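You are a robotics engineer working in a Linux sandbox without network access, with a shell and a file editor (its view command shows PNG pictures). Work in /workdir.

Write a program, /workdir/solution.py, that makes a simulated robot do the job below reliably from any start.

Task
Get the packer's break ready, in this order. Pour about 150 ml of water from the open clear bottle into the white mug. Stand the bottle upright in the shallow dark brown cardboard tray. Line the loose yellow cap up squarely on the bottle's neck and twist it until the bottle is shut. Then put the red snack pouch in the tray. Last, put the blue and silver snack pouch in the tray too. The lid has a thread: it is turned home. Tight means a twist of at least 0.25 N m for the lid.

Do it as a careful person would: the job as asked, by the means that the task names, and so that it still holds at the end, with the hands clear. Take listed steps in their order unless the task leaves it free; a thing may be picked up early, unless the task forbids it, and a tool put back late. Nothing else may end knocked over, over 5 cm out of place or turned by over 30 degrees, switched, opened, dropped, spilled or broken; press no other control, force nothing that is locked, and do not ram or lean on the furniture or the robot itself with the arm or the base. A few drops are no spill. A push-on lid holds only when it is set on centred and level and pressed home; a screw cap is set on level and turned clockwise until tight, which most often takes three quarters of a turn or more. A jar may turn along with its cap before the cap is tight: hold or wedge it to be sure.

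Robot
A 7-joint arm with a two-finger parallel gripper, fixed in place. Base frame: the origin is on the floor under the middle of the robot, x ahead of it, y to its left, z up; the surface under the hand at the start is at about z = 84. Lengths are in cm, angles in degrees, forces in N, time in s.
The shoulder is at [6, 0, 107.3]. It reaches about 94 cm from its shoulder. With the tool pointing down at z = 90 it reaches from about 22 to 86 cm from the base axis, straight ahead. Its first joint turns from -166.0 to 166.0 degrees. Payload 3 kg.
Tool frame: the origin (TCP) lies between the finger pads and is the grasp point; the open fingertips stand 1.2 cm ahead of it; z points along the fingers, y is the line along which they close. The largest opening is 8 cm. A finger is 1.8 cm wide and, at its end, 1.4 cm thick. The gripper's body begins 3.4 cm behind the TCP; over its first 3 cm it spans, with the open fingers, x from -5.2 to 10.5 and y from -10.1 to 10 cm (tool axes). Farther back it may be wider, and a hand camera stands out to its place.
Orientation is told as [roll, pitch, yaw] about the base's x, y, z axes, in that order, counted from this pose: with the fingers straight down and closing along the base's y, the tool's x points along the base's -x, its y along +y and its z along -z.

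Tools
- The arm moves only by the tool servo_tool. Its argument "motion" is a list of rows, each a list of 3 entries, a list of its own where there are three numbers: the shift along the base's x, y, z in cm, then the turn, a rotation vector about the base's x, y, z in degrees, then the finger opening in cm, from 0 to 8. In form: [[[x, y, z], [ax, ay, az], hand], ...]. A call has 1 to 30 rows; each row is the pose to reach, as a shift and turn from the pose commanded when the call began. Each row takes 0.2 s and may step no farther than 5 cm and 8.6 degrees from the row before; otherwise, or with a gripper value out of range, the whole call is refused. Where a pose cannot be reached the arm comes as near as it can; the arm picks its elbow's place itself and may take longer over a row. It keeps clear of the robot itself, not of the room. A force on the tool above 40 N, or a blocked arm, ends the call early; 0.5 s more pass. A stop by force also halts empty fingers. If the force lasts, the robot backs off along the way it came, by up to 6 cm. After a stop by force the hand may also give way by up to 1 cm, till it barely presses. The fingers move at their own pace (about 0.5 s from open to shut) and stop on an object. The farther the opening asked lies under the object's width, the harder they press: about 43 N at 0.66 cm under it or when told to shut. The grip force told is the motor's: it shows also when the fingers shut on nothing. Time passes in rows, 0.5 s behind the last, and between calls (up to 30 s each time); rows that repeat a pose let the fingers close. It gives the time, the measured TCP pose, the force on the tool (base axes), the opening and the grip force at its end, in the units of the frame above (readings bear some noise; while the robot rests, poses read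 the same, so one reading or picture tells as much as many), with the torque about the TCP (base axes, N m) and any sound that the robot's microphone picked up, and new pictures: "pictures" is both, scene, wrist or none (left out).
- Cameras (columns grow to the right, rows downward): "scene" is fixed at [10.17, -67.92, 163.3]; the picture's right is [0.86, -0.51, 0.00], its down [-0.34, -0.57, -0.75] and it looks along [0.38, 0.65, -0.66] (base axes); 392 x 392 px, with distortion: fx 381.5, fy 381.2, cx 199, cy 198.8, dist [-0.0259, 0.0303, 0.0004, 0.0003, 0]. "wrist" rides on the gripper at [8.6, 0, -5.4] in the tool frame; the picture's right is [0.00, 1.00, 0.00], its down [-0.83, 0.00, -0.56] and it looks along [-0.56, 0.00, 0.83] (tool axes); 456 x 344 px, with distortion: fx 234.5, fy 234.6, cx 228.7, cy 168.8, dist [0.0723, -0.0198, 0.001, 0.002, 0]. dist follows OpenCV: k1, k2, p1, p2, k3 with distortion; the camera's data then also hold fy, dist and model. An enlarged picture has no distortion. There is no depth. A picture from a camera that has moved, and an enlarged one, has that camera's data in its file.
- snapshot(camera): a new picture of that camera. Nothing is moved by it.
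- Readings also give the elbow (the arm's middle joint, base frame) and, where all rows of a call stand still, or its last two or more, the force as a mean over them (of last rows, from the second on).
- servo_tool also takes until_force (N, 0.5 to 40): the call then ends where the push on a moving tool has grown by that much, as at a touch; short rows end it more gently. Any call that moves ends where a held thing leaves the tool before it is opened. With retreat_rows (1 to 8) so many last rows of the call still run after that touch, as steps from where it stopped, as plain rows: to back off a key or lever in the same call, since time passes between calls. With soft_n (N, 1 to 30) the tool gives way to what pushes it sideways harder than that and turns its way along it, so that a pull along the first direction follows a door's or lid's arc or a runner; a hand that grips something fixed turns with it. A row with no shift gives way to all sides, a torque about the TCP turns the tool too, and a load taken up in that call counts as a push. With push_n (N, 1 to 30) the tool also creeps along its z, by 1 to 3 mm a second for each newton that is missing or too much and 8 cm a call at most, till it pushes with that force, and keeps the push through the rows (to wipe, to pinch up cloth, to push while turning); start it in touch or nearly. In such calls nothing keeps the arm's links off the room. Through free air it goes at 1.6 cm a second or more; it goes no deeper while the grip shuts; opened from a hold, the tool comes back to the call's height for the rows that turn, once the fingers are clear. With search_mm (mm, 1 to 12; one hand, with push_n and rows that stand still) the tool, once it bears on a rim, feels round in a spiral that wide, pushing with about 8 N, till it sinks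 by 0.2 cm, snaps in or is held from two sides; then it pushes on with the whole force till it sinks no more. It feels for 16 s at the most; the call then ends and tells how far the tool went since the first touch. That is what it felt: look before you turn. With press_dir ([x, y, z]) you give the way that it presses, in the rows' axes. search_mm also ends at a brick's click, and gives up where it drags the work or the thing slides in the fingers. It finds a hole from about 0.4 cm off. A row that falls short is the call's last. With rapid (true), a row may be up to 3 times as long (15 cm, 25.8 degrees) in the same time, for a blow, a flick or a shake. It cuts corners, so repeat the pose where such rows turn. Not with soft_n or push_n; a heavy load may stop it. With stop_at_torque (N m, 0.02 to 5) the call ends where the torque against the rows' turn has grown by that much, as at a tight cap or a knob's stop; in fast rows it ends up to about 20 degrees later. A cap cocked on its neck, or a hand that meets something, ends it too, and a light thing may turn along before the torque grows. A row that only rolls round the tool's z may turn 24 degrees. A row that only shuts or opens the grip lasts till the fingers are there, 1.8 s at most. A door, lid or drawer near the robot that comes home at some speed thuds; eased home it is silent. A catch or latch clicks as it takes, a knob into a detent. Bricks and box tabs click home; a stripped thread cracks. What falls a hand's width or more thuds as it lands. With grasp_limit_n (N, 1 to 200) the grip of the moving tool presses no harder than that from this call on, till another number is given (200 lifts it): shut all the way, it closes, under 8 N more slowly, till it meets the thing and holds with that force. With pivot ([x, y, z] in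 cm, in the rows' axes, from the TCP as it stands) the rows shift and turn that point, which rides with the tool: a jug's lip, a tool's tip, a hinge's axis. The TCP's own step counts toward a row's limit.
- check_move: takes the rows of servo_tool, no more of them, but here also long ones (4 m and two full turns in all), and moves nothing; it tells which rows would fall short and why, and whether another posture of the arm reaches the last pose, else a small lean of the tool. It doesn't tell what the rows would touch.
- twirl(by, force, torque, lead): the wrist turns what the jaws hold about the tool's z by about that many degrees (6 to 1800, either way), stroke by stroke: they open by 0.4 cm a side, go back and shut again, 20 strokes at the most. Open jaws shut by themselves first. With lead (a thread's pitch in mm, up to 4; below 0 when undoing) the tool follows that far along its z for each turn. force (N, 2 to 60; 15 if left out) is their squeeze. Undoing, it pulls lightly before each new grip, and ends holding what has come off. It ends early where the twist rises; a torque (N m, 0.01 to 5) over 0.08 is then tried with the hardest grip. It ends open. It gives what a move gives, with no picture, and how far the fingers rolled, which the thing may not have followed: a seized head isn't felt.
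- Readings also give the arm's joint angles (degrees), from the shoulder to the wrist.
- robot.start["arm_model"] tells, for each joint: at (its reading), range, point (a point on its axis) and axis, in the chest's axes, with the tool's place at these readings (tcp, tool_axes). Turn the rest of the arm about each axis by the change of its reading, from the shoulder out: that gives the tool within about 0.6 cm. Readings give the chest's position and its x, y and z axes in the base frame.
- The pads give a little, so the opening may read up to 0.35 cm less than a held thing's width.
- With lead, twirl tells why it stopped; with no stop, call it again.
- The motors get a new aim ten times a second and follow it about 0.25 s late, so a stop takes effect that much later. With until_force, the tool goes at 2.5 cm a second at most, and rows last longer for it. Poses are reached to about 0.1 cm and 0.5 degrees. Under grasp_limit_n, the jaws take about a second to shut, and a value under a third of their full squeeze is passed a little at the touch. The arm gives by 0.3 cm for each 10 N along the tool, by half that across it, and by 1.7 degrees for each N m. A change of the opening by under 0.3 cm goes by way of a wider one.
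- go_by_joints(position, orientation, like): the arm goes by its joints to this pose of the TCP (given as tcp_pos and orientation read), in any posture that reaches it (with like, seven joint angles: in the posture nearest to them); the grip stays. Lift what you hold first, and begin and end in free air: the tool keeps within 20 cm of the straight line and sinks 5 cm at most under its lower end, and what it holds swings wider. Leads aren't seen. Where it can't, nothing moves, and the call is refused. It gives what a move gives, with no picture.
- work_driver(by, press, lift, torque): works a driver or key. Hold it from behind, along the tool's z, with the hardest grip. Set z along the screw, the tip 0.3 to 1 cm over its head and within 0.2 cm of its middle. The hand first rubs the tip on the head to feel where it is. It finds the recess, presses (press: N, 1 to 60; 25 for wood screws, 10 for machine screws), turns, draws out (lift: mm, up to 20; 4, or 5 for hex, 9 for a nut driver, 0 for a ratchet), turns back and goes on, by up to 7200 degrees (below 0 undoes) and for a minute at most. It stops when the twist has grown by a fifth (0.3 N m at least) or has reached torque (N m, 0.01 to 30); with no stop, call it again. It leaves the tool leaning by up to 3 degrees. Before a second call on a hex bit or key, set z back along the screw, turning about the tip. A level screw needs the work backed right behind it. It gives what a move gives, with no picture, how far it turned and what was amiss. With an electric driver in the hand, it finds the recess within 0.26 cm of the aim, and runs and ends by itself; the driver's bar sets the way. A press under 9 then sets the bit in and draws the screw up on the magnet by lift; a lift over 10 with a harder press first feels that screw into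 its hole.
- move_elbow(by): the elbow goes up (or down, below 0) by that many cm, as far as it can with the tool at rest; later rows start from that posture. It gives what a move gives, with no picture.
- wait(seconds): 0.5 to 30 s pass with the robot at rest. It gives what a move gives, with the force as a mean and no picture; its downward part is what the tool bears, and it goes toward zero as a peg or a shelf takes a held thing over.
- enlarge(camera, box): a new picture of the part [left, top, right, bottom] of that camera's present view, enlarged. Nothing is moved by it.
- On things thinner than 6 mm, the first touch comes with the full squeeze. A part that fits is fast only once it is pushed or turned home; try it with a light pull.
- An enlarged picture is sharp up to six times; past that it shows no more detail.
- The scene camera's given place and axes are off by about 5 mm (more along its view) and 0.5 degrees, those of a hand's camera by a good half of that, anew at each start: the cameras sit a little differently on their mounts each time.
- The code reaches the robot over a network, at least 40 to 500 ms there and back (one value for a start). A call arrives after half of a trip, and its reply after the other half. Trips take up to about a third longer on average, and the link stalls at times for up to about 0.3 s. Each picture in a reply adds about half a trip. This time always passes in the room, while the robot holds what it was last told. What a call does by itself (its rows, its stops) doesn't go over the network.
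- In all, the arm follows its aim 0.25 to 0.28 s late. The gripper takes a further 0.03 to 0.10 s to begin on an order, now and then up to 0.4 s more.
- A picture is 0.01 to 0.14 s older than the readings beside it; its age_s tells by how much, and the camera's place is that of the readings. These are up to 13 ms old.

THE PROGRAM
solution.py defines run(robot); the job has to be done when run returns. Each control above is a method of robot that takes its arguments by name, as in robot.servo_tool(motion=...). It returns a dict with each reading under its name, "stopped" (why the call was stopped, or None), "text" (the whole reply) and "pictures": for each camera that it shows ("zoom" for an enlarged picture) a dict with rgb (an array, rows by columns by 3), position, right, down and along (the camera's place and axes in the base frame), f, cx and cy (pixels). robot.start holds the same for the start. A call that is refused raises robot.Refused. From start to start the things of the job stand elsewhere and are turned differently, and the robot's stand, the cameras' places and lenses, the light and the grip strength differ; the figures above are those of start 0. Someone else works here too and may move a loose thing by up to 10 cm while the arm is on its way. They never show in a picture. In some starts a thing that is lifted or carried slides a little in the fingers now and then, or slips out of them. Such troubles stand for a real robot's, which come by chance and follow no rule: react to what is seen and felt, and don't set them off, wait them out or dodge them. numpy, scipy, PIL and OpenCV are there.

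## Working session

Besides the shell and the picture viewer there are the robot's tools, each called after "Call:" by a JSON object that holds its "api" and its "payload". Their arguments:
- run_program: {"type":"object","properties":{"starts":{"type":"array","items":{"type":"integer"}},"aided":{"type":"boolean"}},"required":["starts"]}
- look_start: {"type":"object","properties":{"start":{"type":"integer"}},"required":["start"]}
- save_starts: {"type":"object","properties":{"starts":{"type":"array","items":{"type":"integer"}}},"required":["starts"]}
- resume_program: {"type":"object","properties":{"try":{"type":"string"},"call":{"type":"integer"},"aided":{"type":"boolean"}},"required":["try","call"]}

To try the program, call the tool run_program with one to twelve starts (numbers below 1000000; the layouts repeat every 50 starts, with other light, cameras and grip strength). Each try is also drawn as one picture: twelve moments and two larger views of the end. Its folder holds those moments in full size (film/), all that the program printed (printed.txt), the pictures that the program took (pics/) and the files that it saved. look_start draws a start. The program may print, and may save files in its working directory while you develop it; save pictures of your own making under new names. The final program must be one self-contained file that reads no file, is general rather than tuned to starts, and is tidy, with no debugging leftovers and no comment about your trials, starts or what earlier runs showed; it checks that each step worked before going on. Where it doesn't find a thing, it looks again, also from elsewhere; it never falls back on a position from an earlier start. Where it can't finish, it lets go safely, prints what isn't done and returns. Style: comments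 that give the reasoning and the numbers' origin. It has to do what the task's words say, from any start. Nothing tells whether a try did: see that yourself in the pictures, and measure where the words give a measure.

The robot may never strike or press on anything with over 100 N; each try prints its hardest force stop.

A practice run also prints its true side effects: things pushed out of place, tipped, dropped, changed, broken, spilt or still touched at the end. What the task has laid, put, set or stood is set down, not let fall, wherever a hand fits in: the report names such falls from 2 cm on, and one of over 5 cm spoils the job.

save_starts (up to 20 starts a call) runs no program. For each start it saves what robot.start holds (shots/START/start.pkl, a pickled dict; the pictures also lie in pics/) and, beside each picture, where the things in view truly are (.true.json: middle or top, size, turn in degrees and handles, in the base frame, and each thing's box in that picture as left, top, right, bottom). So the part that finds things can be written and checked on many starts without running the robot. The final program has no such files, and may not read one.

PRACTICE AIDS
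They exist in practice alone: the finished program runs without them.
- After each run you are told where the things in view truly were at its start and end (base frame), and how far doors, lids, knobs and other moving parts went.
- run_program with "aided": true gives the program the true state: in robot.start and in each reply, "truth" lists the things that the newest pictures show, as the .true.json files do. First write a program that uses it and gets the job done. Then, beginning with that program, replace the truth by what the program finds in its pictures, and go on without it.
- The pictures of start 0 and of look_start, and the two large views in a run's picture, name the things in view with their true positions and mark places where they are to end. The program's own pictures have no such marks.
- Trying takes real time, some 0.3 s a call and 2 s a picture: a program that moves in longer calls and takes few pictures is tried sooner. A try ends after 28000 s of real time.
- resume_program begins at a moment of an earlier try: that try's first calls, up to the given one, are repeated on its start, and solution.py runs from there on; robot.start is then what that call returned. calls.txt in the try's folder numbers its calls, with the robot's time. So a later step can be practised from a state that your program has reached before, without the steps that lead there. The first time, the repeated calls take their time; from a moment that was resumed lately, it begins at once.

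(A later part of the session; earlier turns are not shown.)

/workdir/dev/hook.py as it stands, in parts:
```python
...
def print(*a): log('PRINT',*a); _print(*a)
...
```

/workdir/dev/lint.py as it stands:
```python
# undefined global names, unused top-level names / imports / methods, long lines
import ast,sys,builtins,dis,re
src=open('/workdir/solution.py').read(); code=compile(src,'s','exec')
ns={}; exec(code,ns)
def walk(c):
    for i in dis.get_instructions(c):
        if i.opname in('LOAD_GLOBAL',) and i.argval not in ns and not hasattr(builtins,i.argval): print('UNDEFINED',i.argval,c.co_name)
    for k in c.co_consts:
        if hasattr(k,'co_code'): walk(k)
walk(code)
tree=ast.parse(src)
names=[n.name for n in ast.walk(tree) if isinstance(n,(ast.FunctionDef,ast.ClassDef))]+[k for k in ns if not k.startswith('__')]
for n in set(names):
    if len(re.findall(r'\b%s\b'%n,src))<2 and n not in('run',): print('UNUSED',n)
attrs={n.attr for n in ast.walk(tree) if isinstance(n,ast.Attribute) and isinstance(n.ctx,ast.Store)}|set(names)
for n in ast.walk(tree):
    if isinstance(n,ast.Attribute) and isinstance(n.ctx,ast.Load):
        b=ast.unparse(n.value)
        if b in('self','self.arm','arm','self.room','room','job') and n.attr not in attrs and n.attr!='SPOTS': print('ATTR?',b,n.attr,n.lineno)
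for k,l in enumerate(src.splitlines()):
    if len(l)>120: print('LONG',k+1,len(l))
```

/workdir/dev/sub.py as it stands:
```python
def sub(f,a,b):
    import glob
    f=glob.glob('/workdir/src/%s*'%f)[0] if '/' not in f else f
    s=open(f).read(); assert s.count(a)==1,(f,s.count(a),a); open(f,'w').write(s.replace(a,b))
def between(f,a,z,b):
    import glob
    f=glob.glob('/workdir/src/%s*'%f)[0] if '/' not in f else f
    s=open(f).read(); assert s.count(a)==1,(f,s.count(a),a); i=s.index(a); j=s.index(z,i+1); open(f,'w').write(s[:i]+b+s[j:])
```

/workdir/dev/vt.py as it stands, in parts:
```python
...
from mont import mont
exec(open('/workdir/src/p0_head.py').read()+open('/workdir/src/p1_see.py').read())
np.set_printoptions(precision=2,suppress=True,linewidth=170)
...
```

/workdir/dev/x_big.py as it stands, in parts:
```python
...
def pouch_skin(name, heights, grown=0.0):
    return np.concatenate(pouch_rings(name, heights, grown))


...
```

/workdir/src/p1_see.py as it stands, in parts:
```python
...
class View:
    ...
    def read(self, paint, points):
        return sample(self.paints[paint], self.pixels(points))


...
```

```bash
cd /workdir; cp dev/x.py dev/x_big.py; cat -n dev/x.py
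```

```text
     1	from sub import *
     2	# ---- widths
     3	sub('p0',"LYING = 2.3                                 # height of a lying pouch's axis\n","""# What has fallen over: the height of its axis, and by how much it may be tipped. The cap can
     4	# stand on its edge; a pouch lies on its front or back, or leans on something.
     5	FALLEN = {'cap': (CAP_RADIUS, [90]), 'red': (2.3, [90, -90, 60, -60]), 'blue': (2.3, [90, -90, 60, -60])}
     6	""")
     7	sub('p0',"POUCH_GRIPS = {'red': (7.0, 8.2), 'blue': (5.2, 7.4)}\n","""POUCH_GRIPS = {'red': (7.0, 8.2), 'blue': (5.2, 7.4)}
     8	# Fingers that shut farther than this have a thing by a part that tapers, and will lose it.
     9	LEAST_WIDTH = {'bottle': 5.4, 'cap': 2.8, 'red': 3.85, 'blue': 4.35}
    10	""")
    11	sub('p2',"and the opening that took it.\nLoad = namedtuple('Load', 'name foot axes width')","and whether the hold is known to be poor.\nLoad = namedtuple('Load', 'name foot axes poor', defaults=[False])")
    12	sub('p3',"roll=180, width=0.0):","roll=180):")
    13	sub('p3',"@ axes, axes.T, width)","@ axes, axes.T)")
    14	sub('p3',", 0, lean, width=2 * BOTTLE_RADIUS))",", 0, lean))")
    15	sub('p3',"CAP_LEAN, width=2 * CAP_RADIUS)","CAP_LEAN)")
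    16	sub('p3',"""            x, y, wide, thick = (np.interp(height, slices[:, 0], column) for column in slices.T[1:])
    17	            width = 2 * length(heading(side[0] + 90) * [wide, thick, 0])
    18	            load = hold(name, [x, y, height] - short * heading(side[0]), *side, width=width)
    19	""","""            load = hold(name, pouch_skin(name, [height]).mean(0) - short * heading(side[0]), *side)
    20	""")
    21	sub('p5',"""        if load and self.arm.width < 0.6 * load.width:
    22	            self.load = load._replace(width=self.arm.width)
    23	            raise Trouble(f'the {load.name} is held askew')
    24	""","""        if load and not load.poor and self.barely_held():
    25	            self.load = load._replace(poor=True)
    26	            raise Trouble(f'the {load.name} has slid in the fingers')
    27	""")
    28	sub('p5',"""    def check(self, arrived):""","""    def barely_held(self):
    29	        return EMPTY < self.arm.width < LEAST_WIDTH[self.load.name]
    30	
    31	    def check(self, arrived):""")
    32	sub('p5',"self.arm.width < 0.8:","self.arm.width < EMPTY:")
    33	sub('p5',"STIFFNESS = 25.0 ","EMPTY = 0.8             # an opening at which nothing is between the fingers: even the cap is thicker\nSTIFFNESS = 25.0 ")
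    34	sub('p5',"""        self.check(self.arm.grip(0))
    35	
    36	    def lift""","""        self.arm.grip(0)
    37	        if self.barely_held():
    38	            self.release(place)
    39	            raise Trouble(f'the {name} has twisted in the fingers')
    40	        self.check(True)
    41	
    42	    def lift""")
    43	sub('p5',"        tcp, axes, width = arm.tcp, arm.axes, arm.width\n","        tcp, axes = arm.tcp, arm.axes\n")
    44	sub('p5',"        if 0.8 < arm.width < width - 0.6:   # caught again where it is narrower, it would not last the way\n","        if self.barely_held():              # it would not last the way\n")
    45	sub('p6',"if self.arm.width < 1.8 * CAP_RADIUS:       # it has","if self.arm.width < LEAST_WIDTH['cap']:     # it has")
    46	sub('p6',"if self.arm.width < 1.8 * CAP_RADIUS:\n","if self.arm.width < LEAST_WIDTH['cap']:\n")
    47	# ---- vision of fallen things
    48	sub('p1','''    """On the bottle, the ring right under the cap makes its yellow outline longer."""
    49	''','''    """On the bottle, the ring right under the cap makes its yellow outline longer."""
    50	    if places[0, 4]:
    51	        return silhouette_match(view, 'cap', places, gap, [circle(CAP_RADIUS, z) for z in (0, CAP_HEIGHT)])
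    52	''')
    53	between('p1',"def silhouette_match(","    sight = skin.mean(1)",'''def silhouette_match(view, paint, places, gap, rings):
    54	    """Paint just inside the outline of a stack of rings, and none just outside.
    55	
    56	    The outline runs through both sides of each ring and the farthest points in twelve directions.
    57	    """
    58	    skin, count = placed(np.concatenate(rings), places), len(rings)
    59	''')
    60	between('p0',"def pouch_skin(","# ------------------------------------------------------------------ the arm's build",'''def pouch_rings(name, heights, grown=0.0):
    61	    """Rings of points round a pouch at these heights, `grown` cm outside its skin."""
    62	    slices = POUCH_SLICES[name]
    63	    rings = []
    64	    for z in heights:
    65	        x, y, wide, thick = (np.interp(z, slices[:, 0], column) for column in slices.T[1:])
    66	        rings.append(circle(1, count=14) * np.maximum([wide + grown, thick + grown, 0], 0) + [x, y, z])
    67	    return rings
    68	
    69	
    70	def pouch_skin(name, heights, grown=0.0):
    71	    return np.concatenate(pouch_rings(name, heights, grown))
    72	
    73	
    74	''')
    75	between('p1',"def red_match(","# How a thing is found.",'''def red_match(view, places, gap):
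    76	    whole = pouch_rings('red', np.linspace(0.3, 13.8, 10))
    77	    return np.hstack([silhouette_match(view, 'red or cream', places, gap, whole),
    78	                      view.read('red', placed(pouch_skin('red', (1, 7), -0.6)[::2], places))])
    79	
    80	
    81	def blue_match(view, places, gap):
    82	    """Only its top is blue all over, and glare on the bench looks much like the silver."""
    83	    whole, top = pouch_rings('blue', np.linspace(0.3, 10.8, 8)), pouch_rings('blue', np.linspace(7.4, 10.8, 5))
    84	    return np.hstack([silhouette_match(view, 'blue or silver', places, gap, whole),
    85	                      silhouette_match(view, 'blue', places, gap, top),
    86	                      view.read('blue', placed(pouch_skin('blue', (8, 10), -0.6)[::2], places))])
    87	
    88	
    89	''')
    90	sub('p1',"""    step, swing = looks.spread / 4, 10.0
    91	    turns = swing * np.arange(-4, 5) if looks.yaws > 1 else [0]
    92	""","""    step, swing, has_yaw = looks.spread / 4, 10.0, looks.yaws > 1 or place[4]
    93	    turns = swing * np.arange(-4, 5) if has_yaw else [0]
    94	""")
    95	sub('p1',"np.arange(-2, 3) if looks.yaws > 1 else [0]","np.arange(-2, 3) if has_yaw else [0]")
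    96	between('p1',"    looks = LOOKS[name]\n    floor =","    return max(found, key","""    looks, (lying, tips) = LOOKS[name], FALLEN.get(name, (0, []))
    97	    floor = near[2] - lying * bool(near[4])
    98	    stances = [*product(range(looks.yaws), [0]), *product(range(4), tips if floor < BENCH + 1 else [])]
    99	    found = [(None, looks.enough)]
   100	    for spot in [near[:2], *likely_spots(views, looks, np.array([*near[:2], floor]), reach, 3)]:
   101	        nearest = sorted(views, key=lambda view: length(view.position[:2] - spot))[:5]
   102	        for quarter, tip in stances:
   103	            guess = place_at([*spot, floor + lying * bool(tip)], 90 * quarter, tip)
   104	            guess[:2] -= looks.height * axes_of(guess)[:2, 2]
   105	            found.append(fit(nearest, looks, guess))
   106	            if quarter == tip == 0 and found[-1][1] < looks.enough / 2:     # nothing like it is here
   107	                break
   108	""")
   109	# ---- memory
   110	between('p1',"        self.clear = np.ones(rgb.shape[:2], np.uint8)\n","        r, g, b =","""        self.clear = np.ones(rgb.shape[:2], np.uint8)
   111	
   112	    @cached_property
   113	    def paints(self):
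   114	""")
   115	sub('p1',"        self.paints = {\n","        paints = {\n")
   116	sub('p1',"ramp(saturation, 0.55, 0.35))}\n","ramp(saturation, 0.55, 0.35))}\n        return {name: np.where(self.clear, paint, np.nan).astype(np.float32) for name, paint in paints.items()}\n")
   117	sub('p1',"""        for paint in self.paints.values():
   118	            paint[self.clear == 0] = np.nan
   119	""","")
   120	sub('p0',"import lru_cache","import cached_property, lru_cache")
   121	sub('p1',"        paint = view.read(looks.paint, plane)\n","        paint = np.vstack([view.read(looks.paint, strip) for strip in np.array_split(plane, 20)])\n")
   122	sub('p5',"        return [self.as_view(picture) for picture in pictures]\n","        return pictures\n")
   123	sub('p5','"""Views from along an arc','"""Pictures from along an arc')
   124	between('p5',"    def survey(self, names):","    def capped(self)",'''    def find_in(self, pictures, names):
   125	        """Note where the pictures of a sweep show these things. Returns those that they don't show."""
   126	        views, missing = [self.as_view(picture) for picture in pictures], []
   127	        for name in names:
   128	            place = locate(views, name, place_at([SHOULDER[0] + 25, 0, BENCH]), 100)
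   129	            if place is None:
   130	                missing.append(name)
   131	            else:
   132	                nearest = np.argsort([view.pixel_size(place[:3]) for view in views])[1:3]
   133	                self.note_place(name, place, [self.as_view(pictures[k]) for k in nearest])
   134	        return missing
   135	
   136	    def survey(self, missing):
   137	        """Find these things anywhere on the bench, and map what else stands there."""
   138	        for radius, lean in ((47, 40), (57, 52), (40, 25)):
   139	            pictures = self.sweep(radius, lean)
   140	            missing = self.find_in(pictures, missing)
   141	            if not self.room.mapped:
   142	                self.room.map_clutter([self.as_view(picture) for picture in pictures])
   143	            if not missing:
   144	                return
   145	        raise Trouble('nowhere to be seen: ' + ', '.join(missing))
   146	
   147	''')
   148	sub('p2',"(190, 240, 70)     #","(180, 240, 60)     #")
   149	# ---- pushing
   150	sub('p3',"""def grip_options(holds, place):
   151	    return [(dislike, way_in(load, place, yaw), (load, yaw))
   152	""",'''def grip_options(holds, place):
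   153	    """What lies is taken from straight above, or the fingers would not get past its widest part."""
   154	    if place[4]:
   155	        holds = [(dislike + 30 * ramp(length(righting(-hand_at(load, place)[1][:, 2])), 20, 40), load)
   156	                 for dislike, load in holds]
   157	    return [(dislike, way_in(load, place, yaw), (load, yaw))
   158	''')
   159	between('p3',"def shift_options(","@lru_cache",'''def shift_options(moves):
   160	    """For each (dislike, point, shift): with the fingertips to the point, on by the shift, and away."""
   161	    options = []
   162	    for (dislike, point, shift), yaw, lean in product(moves, AZIMUTHS, (CAP_LEAN, 50, 66)):
   163	        way = way_to(hold('cap', [-0.2, 0, 1.1], 0, lean), place_at(point, yaw), [(-8, 8), (-4, 3), (0, 0)])
   164	        options.append((dislike + lean / 30, way + [(tcp + shift, axes) for tcp, axes in way[::-1]], shift))
   165	    return options
   166	
   167	
   168	def topple_options(cap):
   169	    """Against the upper half of a cap that stands on its edge, from either side."""
   170	    axis = axes_of(cap)[:, 2]
   171	    return shift_options([(0, cap[:3] + CAP_HEIGHT / 2 * axis - 3 * side + 2 * UP, 4 * side) for side in (axis, -axis)])
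   172	
   173	
   174	def drag_options(room, name, spots):
   175	    """With a fallen pouch toward one of these spots, to where it has room and can be gripped.
   176	
   177	    Lengthwise it follows fingers that press on it. Sideways it would roll, so they get behind it.
   178	    """
   179	    balls, place, moves = np.array(BALLS[name]), room.places[name], []
   180	    across, _, along = axes_of(place).T
   181	    for spot, distance in product(spots, (7, 14)):
   182	        toward = (spot - place[:3] - 5 * along) * [1, 1, 0]
   183	        shift = toward * distance / max(length(toward), distance)
   184	        track = placed(balls[:, :3], np.linspace(place, place + place_at(shift), 9))
   185	        gaps = room.gaps(track, balls[:, 3], [name], off_bench=slice(0)).min(1)
   186	        if length(shift) > 4 and gaps.min() > min(gaps[0], 0) - 0.3:
   187	            sideways = across @ shift / length(shift)
   188	            point = place[:3] + 5 * along + FALLEN[name][0] * (1 - sideways ** 2 / 2) * UP - 2.5 * sideways * across
   189	            gripping = room.least_cost(grip_options(pouch_holds(name), place + place_at(shift)), ignore=[name])
   190	            moves.append((gripping + 6 * ramp(gaps[-1], 12, 0) + length(point + shift - SHOULDER) / 5, point, shift))
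   191	    return shift_options(sorted(moves, key=itemgetter(0))[:8])
   192	
   193	
   194	''')
   195	between('p5',"    def drag_clear(self, name):","    def set_down",'''    def push(self, name, options, opening):
   196	        """Shift a thing on the bench with the fingertips, which come down on it or behind it."""
   197	        plan = self.go(self.room.plans(options, ignore=[name]))
   198	        if plan:
   199	            self.arm.grip(opening)
   200	            tcp, axes = plan.way[2]
   201	            if not self.arm.move([plan.way[1], (tcp + 2 * UP, axes), (tcp - 1.5 * UP, axes)], step=0.3, until_force=TOUCH):
   202	                self.press(6)
   203	            self.arm.shift(plan.details, step=0.4, until_force=4 * TOUCH)
   204	            self.travel([(self.arm.tcp + 4 * UP, axes), plan.way[-1]], step=2)
   205	            self.arm.grip(8)
   206	            self.room.places[name][:3] += plan.details
   207	            self.inspect(name)
   208	
   209	    def drag_clear(self, name):
   210	        spots = [*self.free_spots, *placed(circle(24, count=8), self.room.places['tray'])]     # all on the bench
   211	        self.push(name, drag_options(self.room, name, spots), opening=3)
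   212	
   213	''')
   214	between('p6',"    def take_cap(self):","    def look_at_neck",'''    def take_cap(self):
   215	        for _ in range(6):
   216	            self.inspect('cap')
   217	            cap = self.room.places['cap']
   218	            if cap[4]:
   219	                self.push('cap', topple_options(cap), opening=0)
   220	            elif open_side_up(self.sightings['cap'], cap):
   221	                self.turn_cap_over()
   222	            else:
   223	                return self.take('cap', [(0, CAP_HOLD)])
   224	        raise Trouble('the cap does not come to lie the right way up')
   225	
   226	''')
   227	sub('p6',"""        shifts = [(stowage.least_cost(room.supposing(bottle=place, cap=None)), (place - cap)[:3] * [1, 1, 0])
   228	                  for place in places
   229	                  if room.thing_distance(np.linspace(place[:3], room.places['bottle'][:3]) + UP,
   230	                                         ignore=['bottle', 'tray']).min() > BOTTLE_RADIUS]
   231	        plans = room.plans(shift_options(cap, shifts), ignore=['bottle', 'cap'])
   232	""","""        moves = [(stowage.least_cost(room.supposing(bottle=place, cap=None)), cap[:3], (place - cap)[:3] * [1, 1, 0])
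   233	                 for place in places
   234	                 if room.thing_distance(np.linspace(place[:3], room.places['bottle'][:3]) + UP,
   235	                                        ignore=['bottle', 'tray']).min() > BOTTLE_RADIUS]
   236	        plans = room.plans(shift_options(moves), ignore=['bottle', 'cap'])
   237	""")
   238	sub('p6',"""        if cost < CRAMPED:
   239	            return
   240	""","""        if cost < CRAMPED:
   241	            return False
   242	""")
   243	sub('p6',"""            self.confirm_in_tray('bottle')
   244	
   245	    def put_in""","""            self.confirm_in_tray('bottle')
   246	        return bool(plan)
   247	
   248	    def put_in""")
   249	sub('p6',"""        if self.room.places[name][4] and (self.tries[name] > 2 or not self.grips(name, pouch_holds(name))):
   250	            self.drag_clear(name)
   251	        stowage = Stowage(self.room, POUCHES[POUCHES.index(name):])
   252	        self.make_room(stowage)
   253	""","""        # A pouch that has fallen may lie too far off or too near to things, or not as it seems to.
   254	        for doubt in (self.tries[name] > 3, False, False):
   255	            place = self.room.places[name]
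   256	            if place[4] and (doubt or self.room.least_cost(grip_options(pouch_holds(name), place), ignore=[name]) > 10):
   257	                self.drag_clear(name)
   258	        stowage = Stowage(self.room, POUCHES[POUCHES.index(name):])
   259	        if self.make_room(stowage):
   260	            stowage = Stowage(self.room, stowage.names)
   261	""")
   262	sub('/workdir/dev/hook.py',"set_down drag_clear","set_down push drag_clear")
   263	for f in('sh.py','e_res.py'):
   264	    s=open(f).read(); open(f,'w').write(s.replace('np.arange(70)','np.arange(60)'))
   265	sub('/workdir/dev/mock.py',"(j.load.width if j.load else 3.1)","(LEAST_WIDTH[j.load.name]+.5 if j.load else 3.1)")
```

```bash
cd /workdir/dev; cp -r ../src src_0515_half; python3 - <<'E'
L=open('x_big.py').read().split('\n')
f='/workdir/src/p0_head.py'
s=open(f).read()
i=s.index('def pouch_skin(')
print(repr(s[i:]))
new='\n'.join(L[59:73])
new=new[new.index("'''")+3:]
open(f,'w').write(s[:i]+new.rstrip('\n')+'\n')
open('x.py','w').write('from sub import *\n'+'\n'.join(L[74:]))
E
python3 x.py; cat build.py; cd ..; python3 dev/build.py; python3 dev/lint.py
```

```text
'def pouch_skin(name, heights, grown=0.0):\n    """Points round a pouch at these heights, `grown` cm outside its skin."""\n    slices = POUCH_SLICES[name]\n    rings = []\n    for z in heights:\n        x, y, wide, thick = (np.interp(z, slices[:, 0], column) for column in slices.T[1:])\n        rings.append(circle(1, count=14) * np.maximum([wide + grown, thick + grown, 0], 0) + [x, y, z])\n    return np.concatenate(rings)\n\n\n'
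import sys,glob
parts=sorted(glob.glob('/workdir/src/p*.py'))
src='\n\n'.join(open(f).read().rstrip('\n')+'\n' for f in parts)
for f in sys.argv[1:]: src+='\n\n'+open('/workdir/dev/'+f).read()
open('/workdir/solution.py','w').write(src)
compile(src,'solution.py','exec'); print(len(src.splitlines()),'lines')
1855 lines
ATTR? self RESERVE 1042
LONG 1461 123
```

```bash
cd /workdir; cat src/p0_head.py src/p1_see.py
```

```text
"""Get the packer's break ready.

Lengths are in cm, angles in degrees, forces in N, all in the robot's base frame.
"""
import copy
import warnings
from collections import namedtuple
from contextlib import suppress
from functools import cached_property, lru_cache
from itertools import islice, product
from operator import itemgetter

import cv2
import numpy as np
from scipy import ndimage
from scipy.optimize import minimize
from scipy.sparse import csr_matrix
from scipy.sparse.csgraph import dijkstra
from scipy.spatial.distance import cdist
from scipy.spatial.transform import Rotation

# ------------------------------------------------------------------ the things, as measured

BENCH = 84.0                                # height of the bench top, from the robot's data
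BOTTLE_RADIUS, BOTTLE_HEIGHT = 3.2, 21.3
RING_RADIUS, RING_HEIGHT = 1.46, 19.85      # the yellow seal ring that stays on the neck
MUG_RADIUS, MUG_HEIGHT = 3.9, 9.5
TRAY_HALF = np.array([10.0, 6.5])           # half its length and width, outside
TRAY_HEIGHT, TRAY_CARD = 5.5, 0.4           # floor and walls are of the same card
CAP_RADIUS, CAP_HEIGHT = 1.6, 1.3
CAP_BEVEL = 0.27                            # its rounded top edge looks that much smaller
# A pouch is a stack of ovals that ends in a seam along its own x, bent over toward its -y.
# Each row: height, x and y of the middle, half width, half thickness.
POUCH_SLICES = {
    'red': np.array([[0, 0.15, 0, 3.05, 2.3], [5.5, 0.3, 0.1, 2.55, 2.0], [8.5, 0.35, -0.2, 2.85, 2.05],
                     [11.5, 0.15, -1.1, 3.0, 1.1], [12.3, -0.1, -1.35, 2.9, 0.8], [14, -2.7, -1.9, 0.5, 0.3]]),
    'blue': np.array([[0, -0.2, 0, 2.6, 2.2], [4.5, -0.3, 0, 2.6, 2.2], [7.3, -0.3, -0.5, 2.65, 1.75],
                      [9.3, 0, -0.9, 2.9, 1.35], [10.9, 0.25, -1.8, 2.9, 0.35]])}
# What has fallen over: the height of its axis, and by how much it may be tipped. The cap can
# stand on its edge; a pouch lies on its front or back, or leans on something.
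FALLEN = {'cap': (CAP_RADIUS, [90]), 'red': (2.3, [90, -90, 60, -60]), 'blue': (2.3, [90, -90, 60, -60])}
# Heights up to which a pouch keeps its thickness, and from which it flares across the seams.
POUCH_GRIPS = {'red': (7.0, 8.2), 'blue': (5.2, 7.4)}
# Fingers that shut farther than this have a thing by a part that tapers, and will lose it.
LEAST_WIDTH = {'bottle': 5.4, 'cap': 2.8, 'red': 3.85, 'blue': 4.35}


class Trouble(Exception):
    """A step cannot be carried out as things stand."""


# ------------------------------------------------------------------ geometry

UP = np.array([0.0, 0.0, 1.0])
FINGERS_DOWN = np.diag([-1.0, 1.0, -1.0])   # the tool's axes at orientation [0, 0, 0]


def turn(axis, degrees):
    """Rotation matrices about axis 0, 1 or 2, for one angle or an array of them."""
    angle = np.radians(np.asarray(degrees, float))
    i, j = (axis + 1) % 3, (axis + 2) % 3
    matrix = np.zeros(angle.shape + (3, 3))
    matrix[..., axis, axis] = 1
    matrix[..., i, i] = matrix[..., j, j] = np.cos(angle)
    matrix[..., j, i] = np.sin(angle)
    matrix[..., i, j] = -np.sin(angle)
    return matrix


def turn_by(vector):
    return Rotation.from_rotvec(np.radians(vector)).as_matrix()


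def turn_between(start, end):
    """The rotation vector, in base axes, that takes the axes `start` to `end`."""
    return np.degrees(Rotation.from_matrix(end @ np.swapaxes(start, -1, -2)).as_rotvec())


def length(vectors):
    return np.linalg.norm(vectors, axis=-1)


def righting(up):
    """The rotation vector that makes a unit vector point straight up."""
    axis = np.cross(up, UP)
    return axis * (np.degrees(np.arctan2(length(axis), up[..., 2])) / (length(axis) + 1e-9))[..., None]


def heading(degrees):
    """Level unit vectors."""
    return turn(2, degrees)[..., 0]


def circle(radius, height=0.0, count=24):
    return radius * heading(np.arange(count) * 360 / count) + height * UP


def place_at(foot, yaw=0.0, tip=0.0):
    """A thing's place: its foot's x, y and z, its yaw, and how far it is tipped about its own x."""
    return np.array([*foot[:3], yaw, tip])


def axes_of(place):
    return turn(2, place[..., 3]) @ turn(0, place[..., 4])


def placed(points, place):
    """Where a thing's own points are when it has this place, or each of many places."""
    return points @ np.swapaxes(axes_of(place), -1, -2) + place[..., None, :3]


def ramp(value, zero_at, one_at):
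    return np.clip((value - zero_at) / (one_at - zero_at), 0, 1)


def pouch_rings(name, heights, grown=0.0):
    """Rings of points round a pouch at these heights, `grown` cm outside its skin."""
    slices = POUCH_SLICES[name]
    rings = []
    for z in heights:
        x, y, wide, thick = (np.interp(z, slices[:, 0], column) for column in slices.T[1:])
        rings.append(circle(1, count=14) * np.maximum([wide + grown, thick + grown, 0], 0) + [x, y, z])
    return rings


def pouch_skin(name, heights, grown=0.0):
    return np.concatenate(pouch_rings(name, heights, grown))
# ------------------------------------------------------------------ pictures

# The wrist camera on the hand, from the robot's data: its place, and its right, down and along.
CAMERA_AT = np.array([8.64, 0.0, -5.39])
CAMERA_AXES = np.array([[0, 1, 0], [-0.8269, 0, -0.5624], [-0.5624, 0, 0.8269]])


def grey_of(pictures):
    """What grey looks like to a camera: floor, fingers and robot make up its pale pixels."""
    rgb = np.concatenate([picture['rgb'][::3, ::3].reshape(-1, 3) for picture in pictures]).astype(float)
    grey = np.median(rgb[(rgb.min(1) > 0.65 * rgb.max(1)) & (rgb.max(1) > np.median(rgb))], axis=0)
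    return grey / grey[1]


def through_lens(picture, seen):
    """Pixels of points that are given in a camera's own axes."""
    depth = np.maximum(seen[..., 2], 0.01)
    x, y = seen[..., 0] / depth, seen[..., 1] / depth
    k1, k2, p1, p2 = picture.get('dist', np.zeros(4))[:4]
    x, y = np.clip(x, -9, 9), np.clip(y, -9, 9)
    r2 = np.minimum(x * x + y * y, 2.5)     # beyond the corners the polynomial would fold back
    gain = 1 + k1 * r2 + k2 * r2 * r2
    u = picture['f'] * (x * gain + 2 * p1 * x * y + p2 * (r2 + 2 * x * x))
    v = picture.get('fy', picture['f']) * (y * gain + 2 * p2 * x * y + p1 * (r2 + 2 * y * y))
    return np.stack([u + picture['cx'], v + picture['cy']], axis=-1) - 0.5     # to pixel centres


def sample(image, pixels):
    """Values between the pixels; NaN outside the picture."""
    return ndimage.map_coordinates(image, [pixels[..., 1], pixels[..., 0]], order=1, cval=np.nan)


def climb(score, start, steps):
    """The parameters near `start` with the highest score."""
    simplex = np.vstack([start, start + np.diag(steps)])
    return minimize(lambda x: -score(x), start, method='Nelder-Mead',
                    options={'initial_simplex': simplex, 'xatol': 0.002, 'fatol': 1e-4}).x


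def camera_seat(pictures):
    """How the wrist camera sits off its stated place: [right, down, along, roll].

    It is off by more than the cap has play on the neck. The open hand's dark pads stay
    put while the bench goes by, so the median picture shows them as a sharp target.
    """
    shade = np.median([np.log(picture['rgb'].mean(-1) + 8) for picture in pictures], axis=0)
    pad = np.array([[0.9, 4, 1.1], [0.9, 4.93, 1.1], [0.9, 4.93, -0.35],
                    [-1.06, 4.93, -0.35], [-1.06, 4, -0.35]])   # its outline, in tool axes
    corners = (np.array([pad, pad[::-1] * [1, -1, 1]]) - CAMERA_AT) @ CAMERA_AXES.T
    along = np.linspace(0.15, 0.85, 8)[:, None, None, None]

    def contrast(seat, image, gap):
        pixels = through_lens(pictures[0], (corners - seat[:3]) @ turn(2, seat[3]))
        edges = np.diff(pixels, axis=1)
        outward = gap * edges[..., ::-1] * [1, -1] / length(edges)[..., None]
        points = pixels[:, :-1] + along * edges
        return np.nan_to_num(np.tanh(sample(image, points + outward) - sample(image, points - outward))).mean()

    seat = np.zeros(4)
    for gap in (8, 4, 2, 1):                # pixels: from coarse to fine
        image = cv2.GaussianBlur(shade, (0, 0), 0.7 * gap)
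        seat = climb(lambda s: contrast(s, image, gap), seat, [0.03 * gap] * 3 + [0.3])
    return seat


class View:
    """A picture, its camera's true pose, and how much each pixel looks like each paint."""

    def __init__(self, picture, grey, seat=np.zeros(4)):
        axes = np.array([picture['right'], picture['down'], picture['along']])
        self.picture = picture
        self.position = picture['position'] + seat[:3] @ axes
        self.axes = turn(2, -seat[3]) @ axes
        # Colours are freed of the camera's cast and scaled so that the wood's red is 1.
        rgb = cv2.GaussianBlur((picture['rgb'] / grey).astype(np.float32), (0, 0), 0.5)
        wood = rgb[..., 0][rgb[..., 0] > 2.5 * rgb[..., 2] + 15]
        self.rgb = rgb / float(np.median(wood) if wood.size > 2000 else 1.5 * rgb.mean())
        self.clear = np.ones(rgb.shape[:2], np.uint8)

    @cached_property
    def paints(self):
        r, g, b = np.moveaxis(self.rgb, -1, 0)
        value, pale = self.rgb.max(-1), self.rgb.min(-1)
        chroma = value - pale
        saturation = chroma / (value + 0.02)
        hue = np.degrees(np.arctan2(0.866 * (g - b), r - (g + b) / 2))
        # The wood has hue 35 at saturation 0.88 and gets redder where glare pales it.
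        # Tint counts from that line: wood 0 +- 2, tray 8, cap and cream 10 to 19, red -27.
        tint = hue - 35.2 - 21 * (saturation - 0.88)
        yellowish = ramp(tint, 3, 9) * ramp(tint, 32, 24)
        # Wood in deep shadow is red too, but darker than 0.35.
        red = ramp(tint, -8, -16) * ramp(tint, -60, -45) * ramp(saturation, 0.35, 0.55) * ramp(value, 0.24, 0.42)
        cream = yellowish * ramp(g - b, 0.14, 0.2) * ramp(saturation, 0.75, 0.6)
        blue = ramp((b - r) / (value + 0.1), 0.1, 0.3) * ramp((g - r) / (value + 0.1), 0.05, 0.15)
        paints = {
            'yellow': yellowish * np.minimum(chroma, 0.8) / 0.8,
            'cap': yellowish * np.maximum(ramp(chroma, 0.6, 0.85),
                                          ramp(saturation, 0.55, 0.7) * ramp(value, 0.12, 0.25)),
            'white': np.log(pale + 0.4) * ramp(saturation, 0.45, 0.2).clip(pale < 0.6, 1),
            'shade': np.log(r + 0.05),
            'grey': ramp(saturation, 0.4, 0.2),
            'card': ramp(saturation, 0.72, 0.52) * ramp(saturation, 0.12, 0.22)
            * ramp(value, 1.15, 0.9) * ramp(tint, 20, 15),
            'red': red,
            'red or cream': cv2.morphologyEx(np.maximum(red, cream), cv2.MORPH_CLOSE, np.ones((3, 3))),
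            'blue': blue,
            'blue or silver': np.maximum(blue, ramp(saturation, 0.55, 0.35))}
        return {name: np.where(self.clear, paint, np.nan).astype(np.float32) for name, paint in paints.items()}

    def pixels(self, points):
        return through_lens(self.picture, (points - self.position) @ self.axes.T)

    def pixel_size(self, point):
        return length(point - self.position) / self.picture['f']

    def hide(self, points):
        """Leave out what lies behind a convex body, such as a finger or what the hand holds."""
        outline = cv2.convexHull(self.pixels(points).round().astype(np.int32))
        cv2.fillConvexPoly(self.clear, outline, 0)

    def read(self, paint, points):
        return sample(self.paints[paint], self.pixels(points))


def finger_corners(opening):
    """Two convex bodies, in tool axes, that cover the fingers with 2 mm to spare."""
    finger = np.array([[x, opening / 2 + y, z] for x in (-1.2, 1.2)
                       for y, z in ((-0.3, 1.3), (1.6, 1.3), (-0.3, -0.6), (0.6, -3.4), (3.0, -3.4))])
    return [finger, finger * [1, -1, 1]]


def outline_of(name):
    """Points, in its own axes, of a convex body that covers a carried thing."""
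    if name in POUCH_SLICES:
        return pouch_skin(name, POUCH_SLICES[name][:, 0], 0.5)
    rings = {'bottle': ((3.3, 0), (3.3, 12), (1.4, BOTTLE_HEIGHT)), 'cap': ((1.9, 0), (1.9, CAP_HEIGHT))}
    return np.concatenate([circle(*ring) for ring in rings[name]])


# ------------------------------------------------------------------ finding the things
# Each *_match takes a view, an array of places and a gap in cm. It returns, for each place,
# a row of probes that are near 1 where the picture agrees and NaN where it shows nothing.

def outline_match(view, paint, places, gap, edge, outward, height, bevel=0.0):
    """Paint just inside an upright prism's outline and none just outside.

    Where a wall faces the camera the outline is its foot, elsewhere its top.
    """
    edge, outward = placed(edge, places), placed(outward, places * [0, 0, 0, 1, 1])
    top = ((view.position - edge) * outward).sum(-1) < 0
    edge += top[..., None] * (height * UP - bevel * outward)
    outward[..., 2] = np.where(top, 0.7, -0.7)
    return view.read(paint, edge - gap * outward) - view.read(paint, edge + gap * outward)


def ridge_match(view, paint, places, gap, radius, height):
    """By how much a level circle has more of a paint than its inner and outer side."""
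    inner, on, outer = (view.read(paint, placed(circle(radius + side, height), places))
                        for side in (-gap, 0, gap))
    return on - inner, on - outer


def cap_match(view, places, gap):
    """On the bottle, the ring right under the cap makes its yellow outline longer."""
    if places[0, 4]:
        return silhouette_match(view, 'cap', places, gap, [circle(CAP_RADIUS, z) for z in (0, CAP_HEIGHT)])
    over_ring = places[0, 2] - (BENCH + TRAY_CARD + RING_HEIGHT)
    skirt = over_ring if 0 < over_ring < 1.5 else 0
    shape = circle(CAP_RADIUS, count=40), circle(1, count=40)
    colour = outline_match(view, 'cap', places - place_at(skirt * UP), gap, *shape, CAP_HEIGHT + skirt, CAP_BEVEL)
    if length(view.position - places[0, :3]) > 16:
        return colour
    # So close, the hand's shadow drowns the colour in noise, but a step in brightness remains.
    return (colour + np.tanh(4 * abs(outline_match(view, 'shade', places, gap, *shape, CAP_HEIGHT, CAP_BEVEL)))) / 2


def open_side_up(views, cap):
    """A cap's top only gets darker toward its edge. Its inside is a third darker than the rim, or more."""
    spokes = placed(np.linspace(circle(0.3, CAP_HEIGHT), circle(CAP_RADIUS, CAP_HEIGHT), 14), cap)
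    shade = np.hstack([view.read('shade', spokes) for view in views])
    return np.nanmean((shade - np.minimum.accumulate(shade)).max(0)) > 0.14


def tray_match(view, places, gap):
    outward = np.repeat(circle(1, count=4), 9, axis=0)
    edge = outward + np.cross(UP, outward) * np.tile(np.linspace(-0.9, 0.9, 9), 4)[:, None]
    return outline_match(view, 'card', places, gap, edge * [*TRAY_HALF, 0], outward, TRAY_HEIGHT)


def bottle_match(view, places, gap):
    """The clear bottle is known by its yellow ring. From close beside it, that is a band 4 mm high."""
    toward = view.position - places[:, :3] - RING_HEIGHT * UP
    if toward[:, 2].mean() > 5:
        return 2 * np.minimum(*ridge_match(view, 'yellow', places, 0.45, RING_RADIUS, RING_HEIGHT))
    places = places.copy()
    places[:, 3] = np.degrees(np.arctan2(toward[:, 1], toward[:, 0]))
    edge = np.repeat(RING_RADIUS * heading([-75, -45, -15, 15, 45, 75]), 2, axis=0) + RING_HEIGHT * UP
    outward = np.array([[0, -1, 0]] * 2 + [UP, -UP] * 4 + [[0, 1, 0]] * 2)
    edge += 0.2 * outward * UP
    return (view.read('cap', placed(edge - min(gap, 0.2) * outward, places))
            - view.read('cap', placed(edge + gap * outward, places)))


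def mug_match(view, places, gap):
    """A bright rim round a colourless inside, and a handle, which gives the yaw."""
    rim = np.tanh(sum(ridge_match(view, 'white', places, 0.55, MUG_RADIUS - 0.22, MUG_HEIGHT - 0.1)))
    inside = view.read('grey', placed(circle(2.5, MUG_HEIGHT), places))
    handle = np.array([[x, 0, 7.5] for x in (5.0, 5.7, 6.4)])
    left, on, right = (view.read('white', placed(handle + [0, y, 0], places)) for y in (-1.3, 0, 1.3))
    return np.hstack([rim * inside, np.tanh(on - np.maximum(left, right))])


def silhouette_match(view, paint, places, gap, rings):
    """Paint just inside the outline of a stack of rings, and none just outside.

    The outline runs through both sides of each ring and the farthest points in twelve directions.
    """
    skin, count = placed(np.concatenate(rings), places), len(rings)
    sight = skin.mean(1) - view.position
    aside = np.cross(sight, axes_of(places)[..., 2])
    across = np.stack([aside, np.cross(aside, sight)], axis=1)
    outward = circle(1, count=12)[:, :2] @ (across / length(across)[..., None])
    rays = skin - view.position
    reach = rays / (rays @ sight[..., None]) @ np.swapaxes(outward, 1, 2)
    sides = reach[..., ::6].reshape(len(places), count, -1, 2)
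    sides = sides.argmax(2) + sides.shape[2] * np.arange(count)[:, None]
    edge = np.take_along_axis(skin, np.hstack([reach.argmax(1), sides.reshape(len(places), -1)])[..., None], 1)
    outward = np.hstack([outward] + [outward[:, ::6]] * count)
    return view.read(paint, edge - gap * outward) - view.read(paint, edge + gap * outward)


def red_match(view, places, gap):
    whole = pouch_rings('red', np.linspace(0.3, 13.8, 10))
    return np.hstack([silhouette_match(view, 'red or cream', places, gap, whole),
                      view.read('red', placed(pouch_skin('red', (1, 7), -0.6)[::2], places))])


def blue_match(view, places, gap):
    """Only its top is blue all over, and glare on the bench looks much like the silver."""
    whole, top = pouch_rings('blue', np.linspace(0.3, 10.8, 8)), pouch_rings('blue', np.linspace(7.4, 10.8, 5))
    return np.hstack([silhouette_match(view, 'blue or silver', places, gap, whole),
                      silhouette_match(view, 'blue', places, gap, top),
                      view.read('blue', placed(pouch_skin('blue', (8, 10), -0.6)[::2], places))])


# How a thing is found. Seen from above, at `height` over its foot, it has `paint` at the
# radii `on` and none at the radii `off`. That gives its place to within `spread`; `match`,
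# whose model is good to `gap`, then fits it from so many `yaws` and must reach `enough`.
Looks = namedtuple('Looks', 'paint height on off spread match gap yaws enough')
LOOKS = {
    'bottle': Looks('yellow', RING_HEIGHT, [1.5], [0.9, 2.1], 0.4, bottle_match, 0.1, 1, 0.33),
    'mug': Looks('white', MUG_HEIGHT, [3.7], [3.0, 4.4], 0.5, mug_match, 0.3, 4, 0.4),
    'tray': Looks('card', 4.0, [2, 4, 6], [13, 15], 4.0, tray_match, 0.3, 2, 0.45),
    'cap': Looks('cap', 0.7, [0.5, 1.2], [2.6], 0.8, cap_match, 0.07, 1, 0.4),
    'red': Looks('red', 5.0, [1, 2, 3], [7], 3.2, red_match, 0.35, 4, 0.36),
    'blue': Looks('blue', 9.0, [0.7, 1.5], [5], 2.4, blue_match, 0.35, 4, 0.42)}


def likely_spots(views, looks, centre, reach, count):
    """The best few [x, y] within reach of centre, from all views laid onto one level plane."""
    cell = 0.25
    span = np.arange(-reach - max(looks.off), reach + max(looks.off), cell)
    plane = centre + np.stack(np.meshgrid(span, span, [looks.height], indexing='ij'), -1)[:, :, 0]
    total, seen = np.zeros((2,) + plane.shape[:2])
    for view in views:
        paint = np.vstack([view.read(looks.paint, strip) for strip in np.array_split(plane, 20)])
        total += np.nan_to_num(paint)
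        seen += np.isfinite(paint)
    size = int(max(looks.off) / cell) + 1
    radius = cell * np.hypot(*np.mgrid[-size:size + 1, -size:size + 1])
    on, off = (sum(abs(radius - r) < 0.7 * cell for r in radii) for radii in (looks.on, looks.off))
    response = cv2.filter2D(total / np.maximum(seen, min(len(views), 3)), -1, on / on.sum() - off / off.sum())
    peaks = (response == ndimage.maximum_filter(response, size)) & (response > 0.01)
    # Farther off than the arm could ever get, the room has its look-alikes.
    peaks &= (length((plane - centre)[..., :2]) < reach) & (length((plane - SHOULDER)[..., :2]) < 102)
    return plane[peaks][np.argsort(-response[peaks])[:count], :2]


def agreement(views, looks, places, gap=0.0):
    """How well the views agree with each place. Probes keep at least 1.2 pixels from an edge."""
    probes = np.hstack([looks.match(view, places, max(gap, looks.gap, 1.2 * view.pixel_size(places[0, :3])))
                        for view in views])
    # A thing that is mostly out of sight must not win by a few lucky probes.
    least = 0.6 * probes.shape[1] / np.sqrt(len(views))
    return np.nansum(probes, 1) / np.maximum(np.isfinite(probes).sum(1), least)


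def fit(views, looks, place):
    """The best place near this one and its score, by a grid that shrinks round the best."""
    shifts = np.linspace(-looks.spread, looks.spread, 9)
    step, swing, has_yaw = looks.spread / 4, 10.0, looks.yaws > 1 or place[4]
    turns = swing * np.arange(-4, 5) if has_yaw else [0]
    for _ in range(8):
        places = place + np.stack(np.meshgrid(shifts, shifts, 0, turns, 0), -1).reshape(-1, 5)
        # A lying pouch is turned about its painted part, not about its foot.
        places[:, :3] += looks.height * (axes_of(place) - axes_of(places))[..., 2]
        score = agreement(views, looks, places, step)
        place = places[score.argmax()]
        step, swing = 0.6 * step, 0.6 * swing
        shifts = step * np.arange(-2, 3)
        turns = swing * np.arange(-2, 3) if has_yaw else [0]
    return place, score.max()


def locate(views, name, near, reach):
    """The place at which the views show a thing within reach of another place, or None."""
    looks, (lying, tips) = LOOKS[name], FALLEN.get(name, (0, []))
    floor = near[2] - lying * bool(near[4])
    stances = [*product(range(looks.yaws), [0]), *product(range(4), tips if floor < BENCH + 1 else [])]
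    found = [(None, looks.enough)]
    for spot in [near[:2], *likely_spots(views, looks, np.array([*near[:2], floor]), reach, 3)]:
        nearest = sorted(views, key=lambda view: length(view.position[:2] - spot))[:5]
        for quarter, tip in stances:
            guess = place_at([*spot, floor + lying * bool(tip)], 90 * quarter, tip)
            guess[:2] -= looks.height * axes_of(guess)[:2, 2]
            found.append(fit(nearest, looks, guess))
            if quarter == tip == 0 and found[-1][1] < looks.enough / 2:     # nothing like it is here
                break
    return max(found, key=itemgetter(1))[0]


def distance_between(name, one, other):
    """How far two places of a thing are apart. A tray's or pouch's ends count too, and are alike."""
    half_length = {'tray': TRAY_HALF[0], 'red': 1.5, 'blue': 1.5}.get(name, 0)
    return length(one[:3] - other[:3]) + half_length * abs(heading(one[3] - other[3])[1])
```

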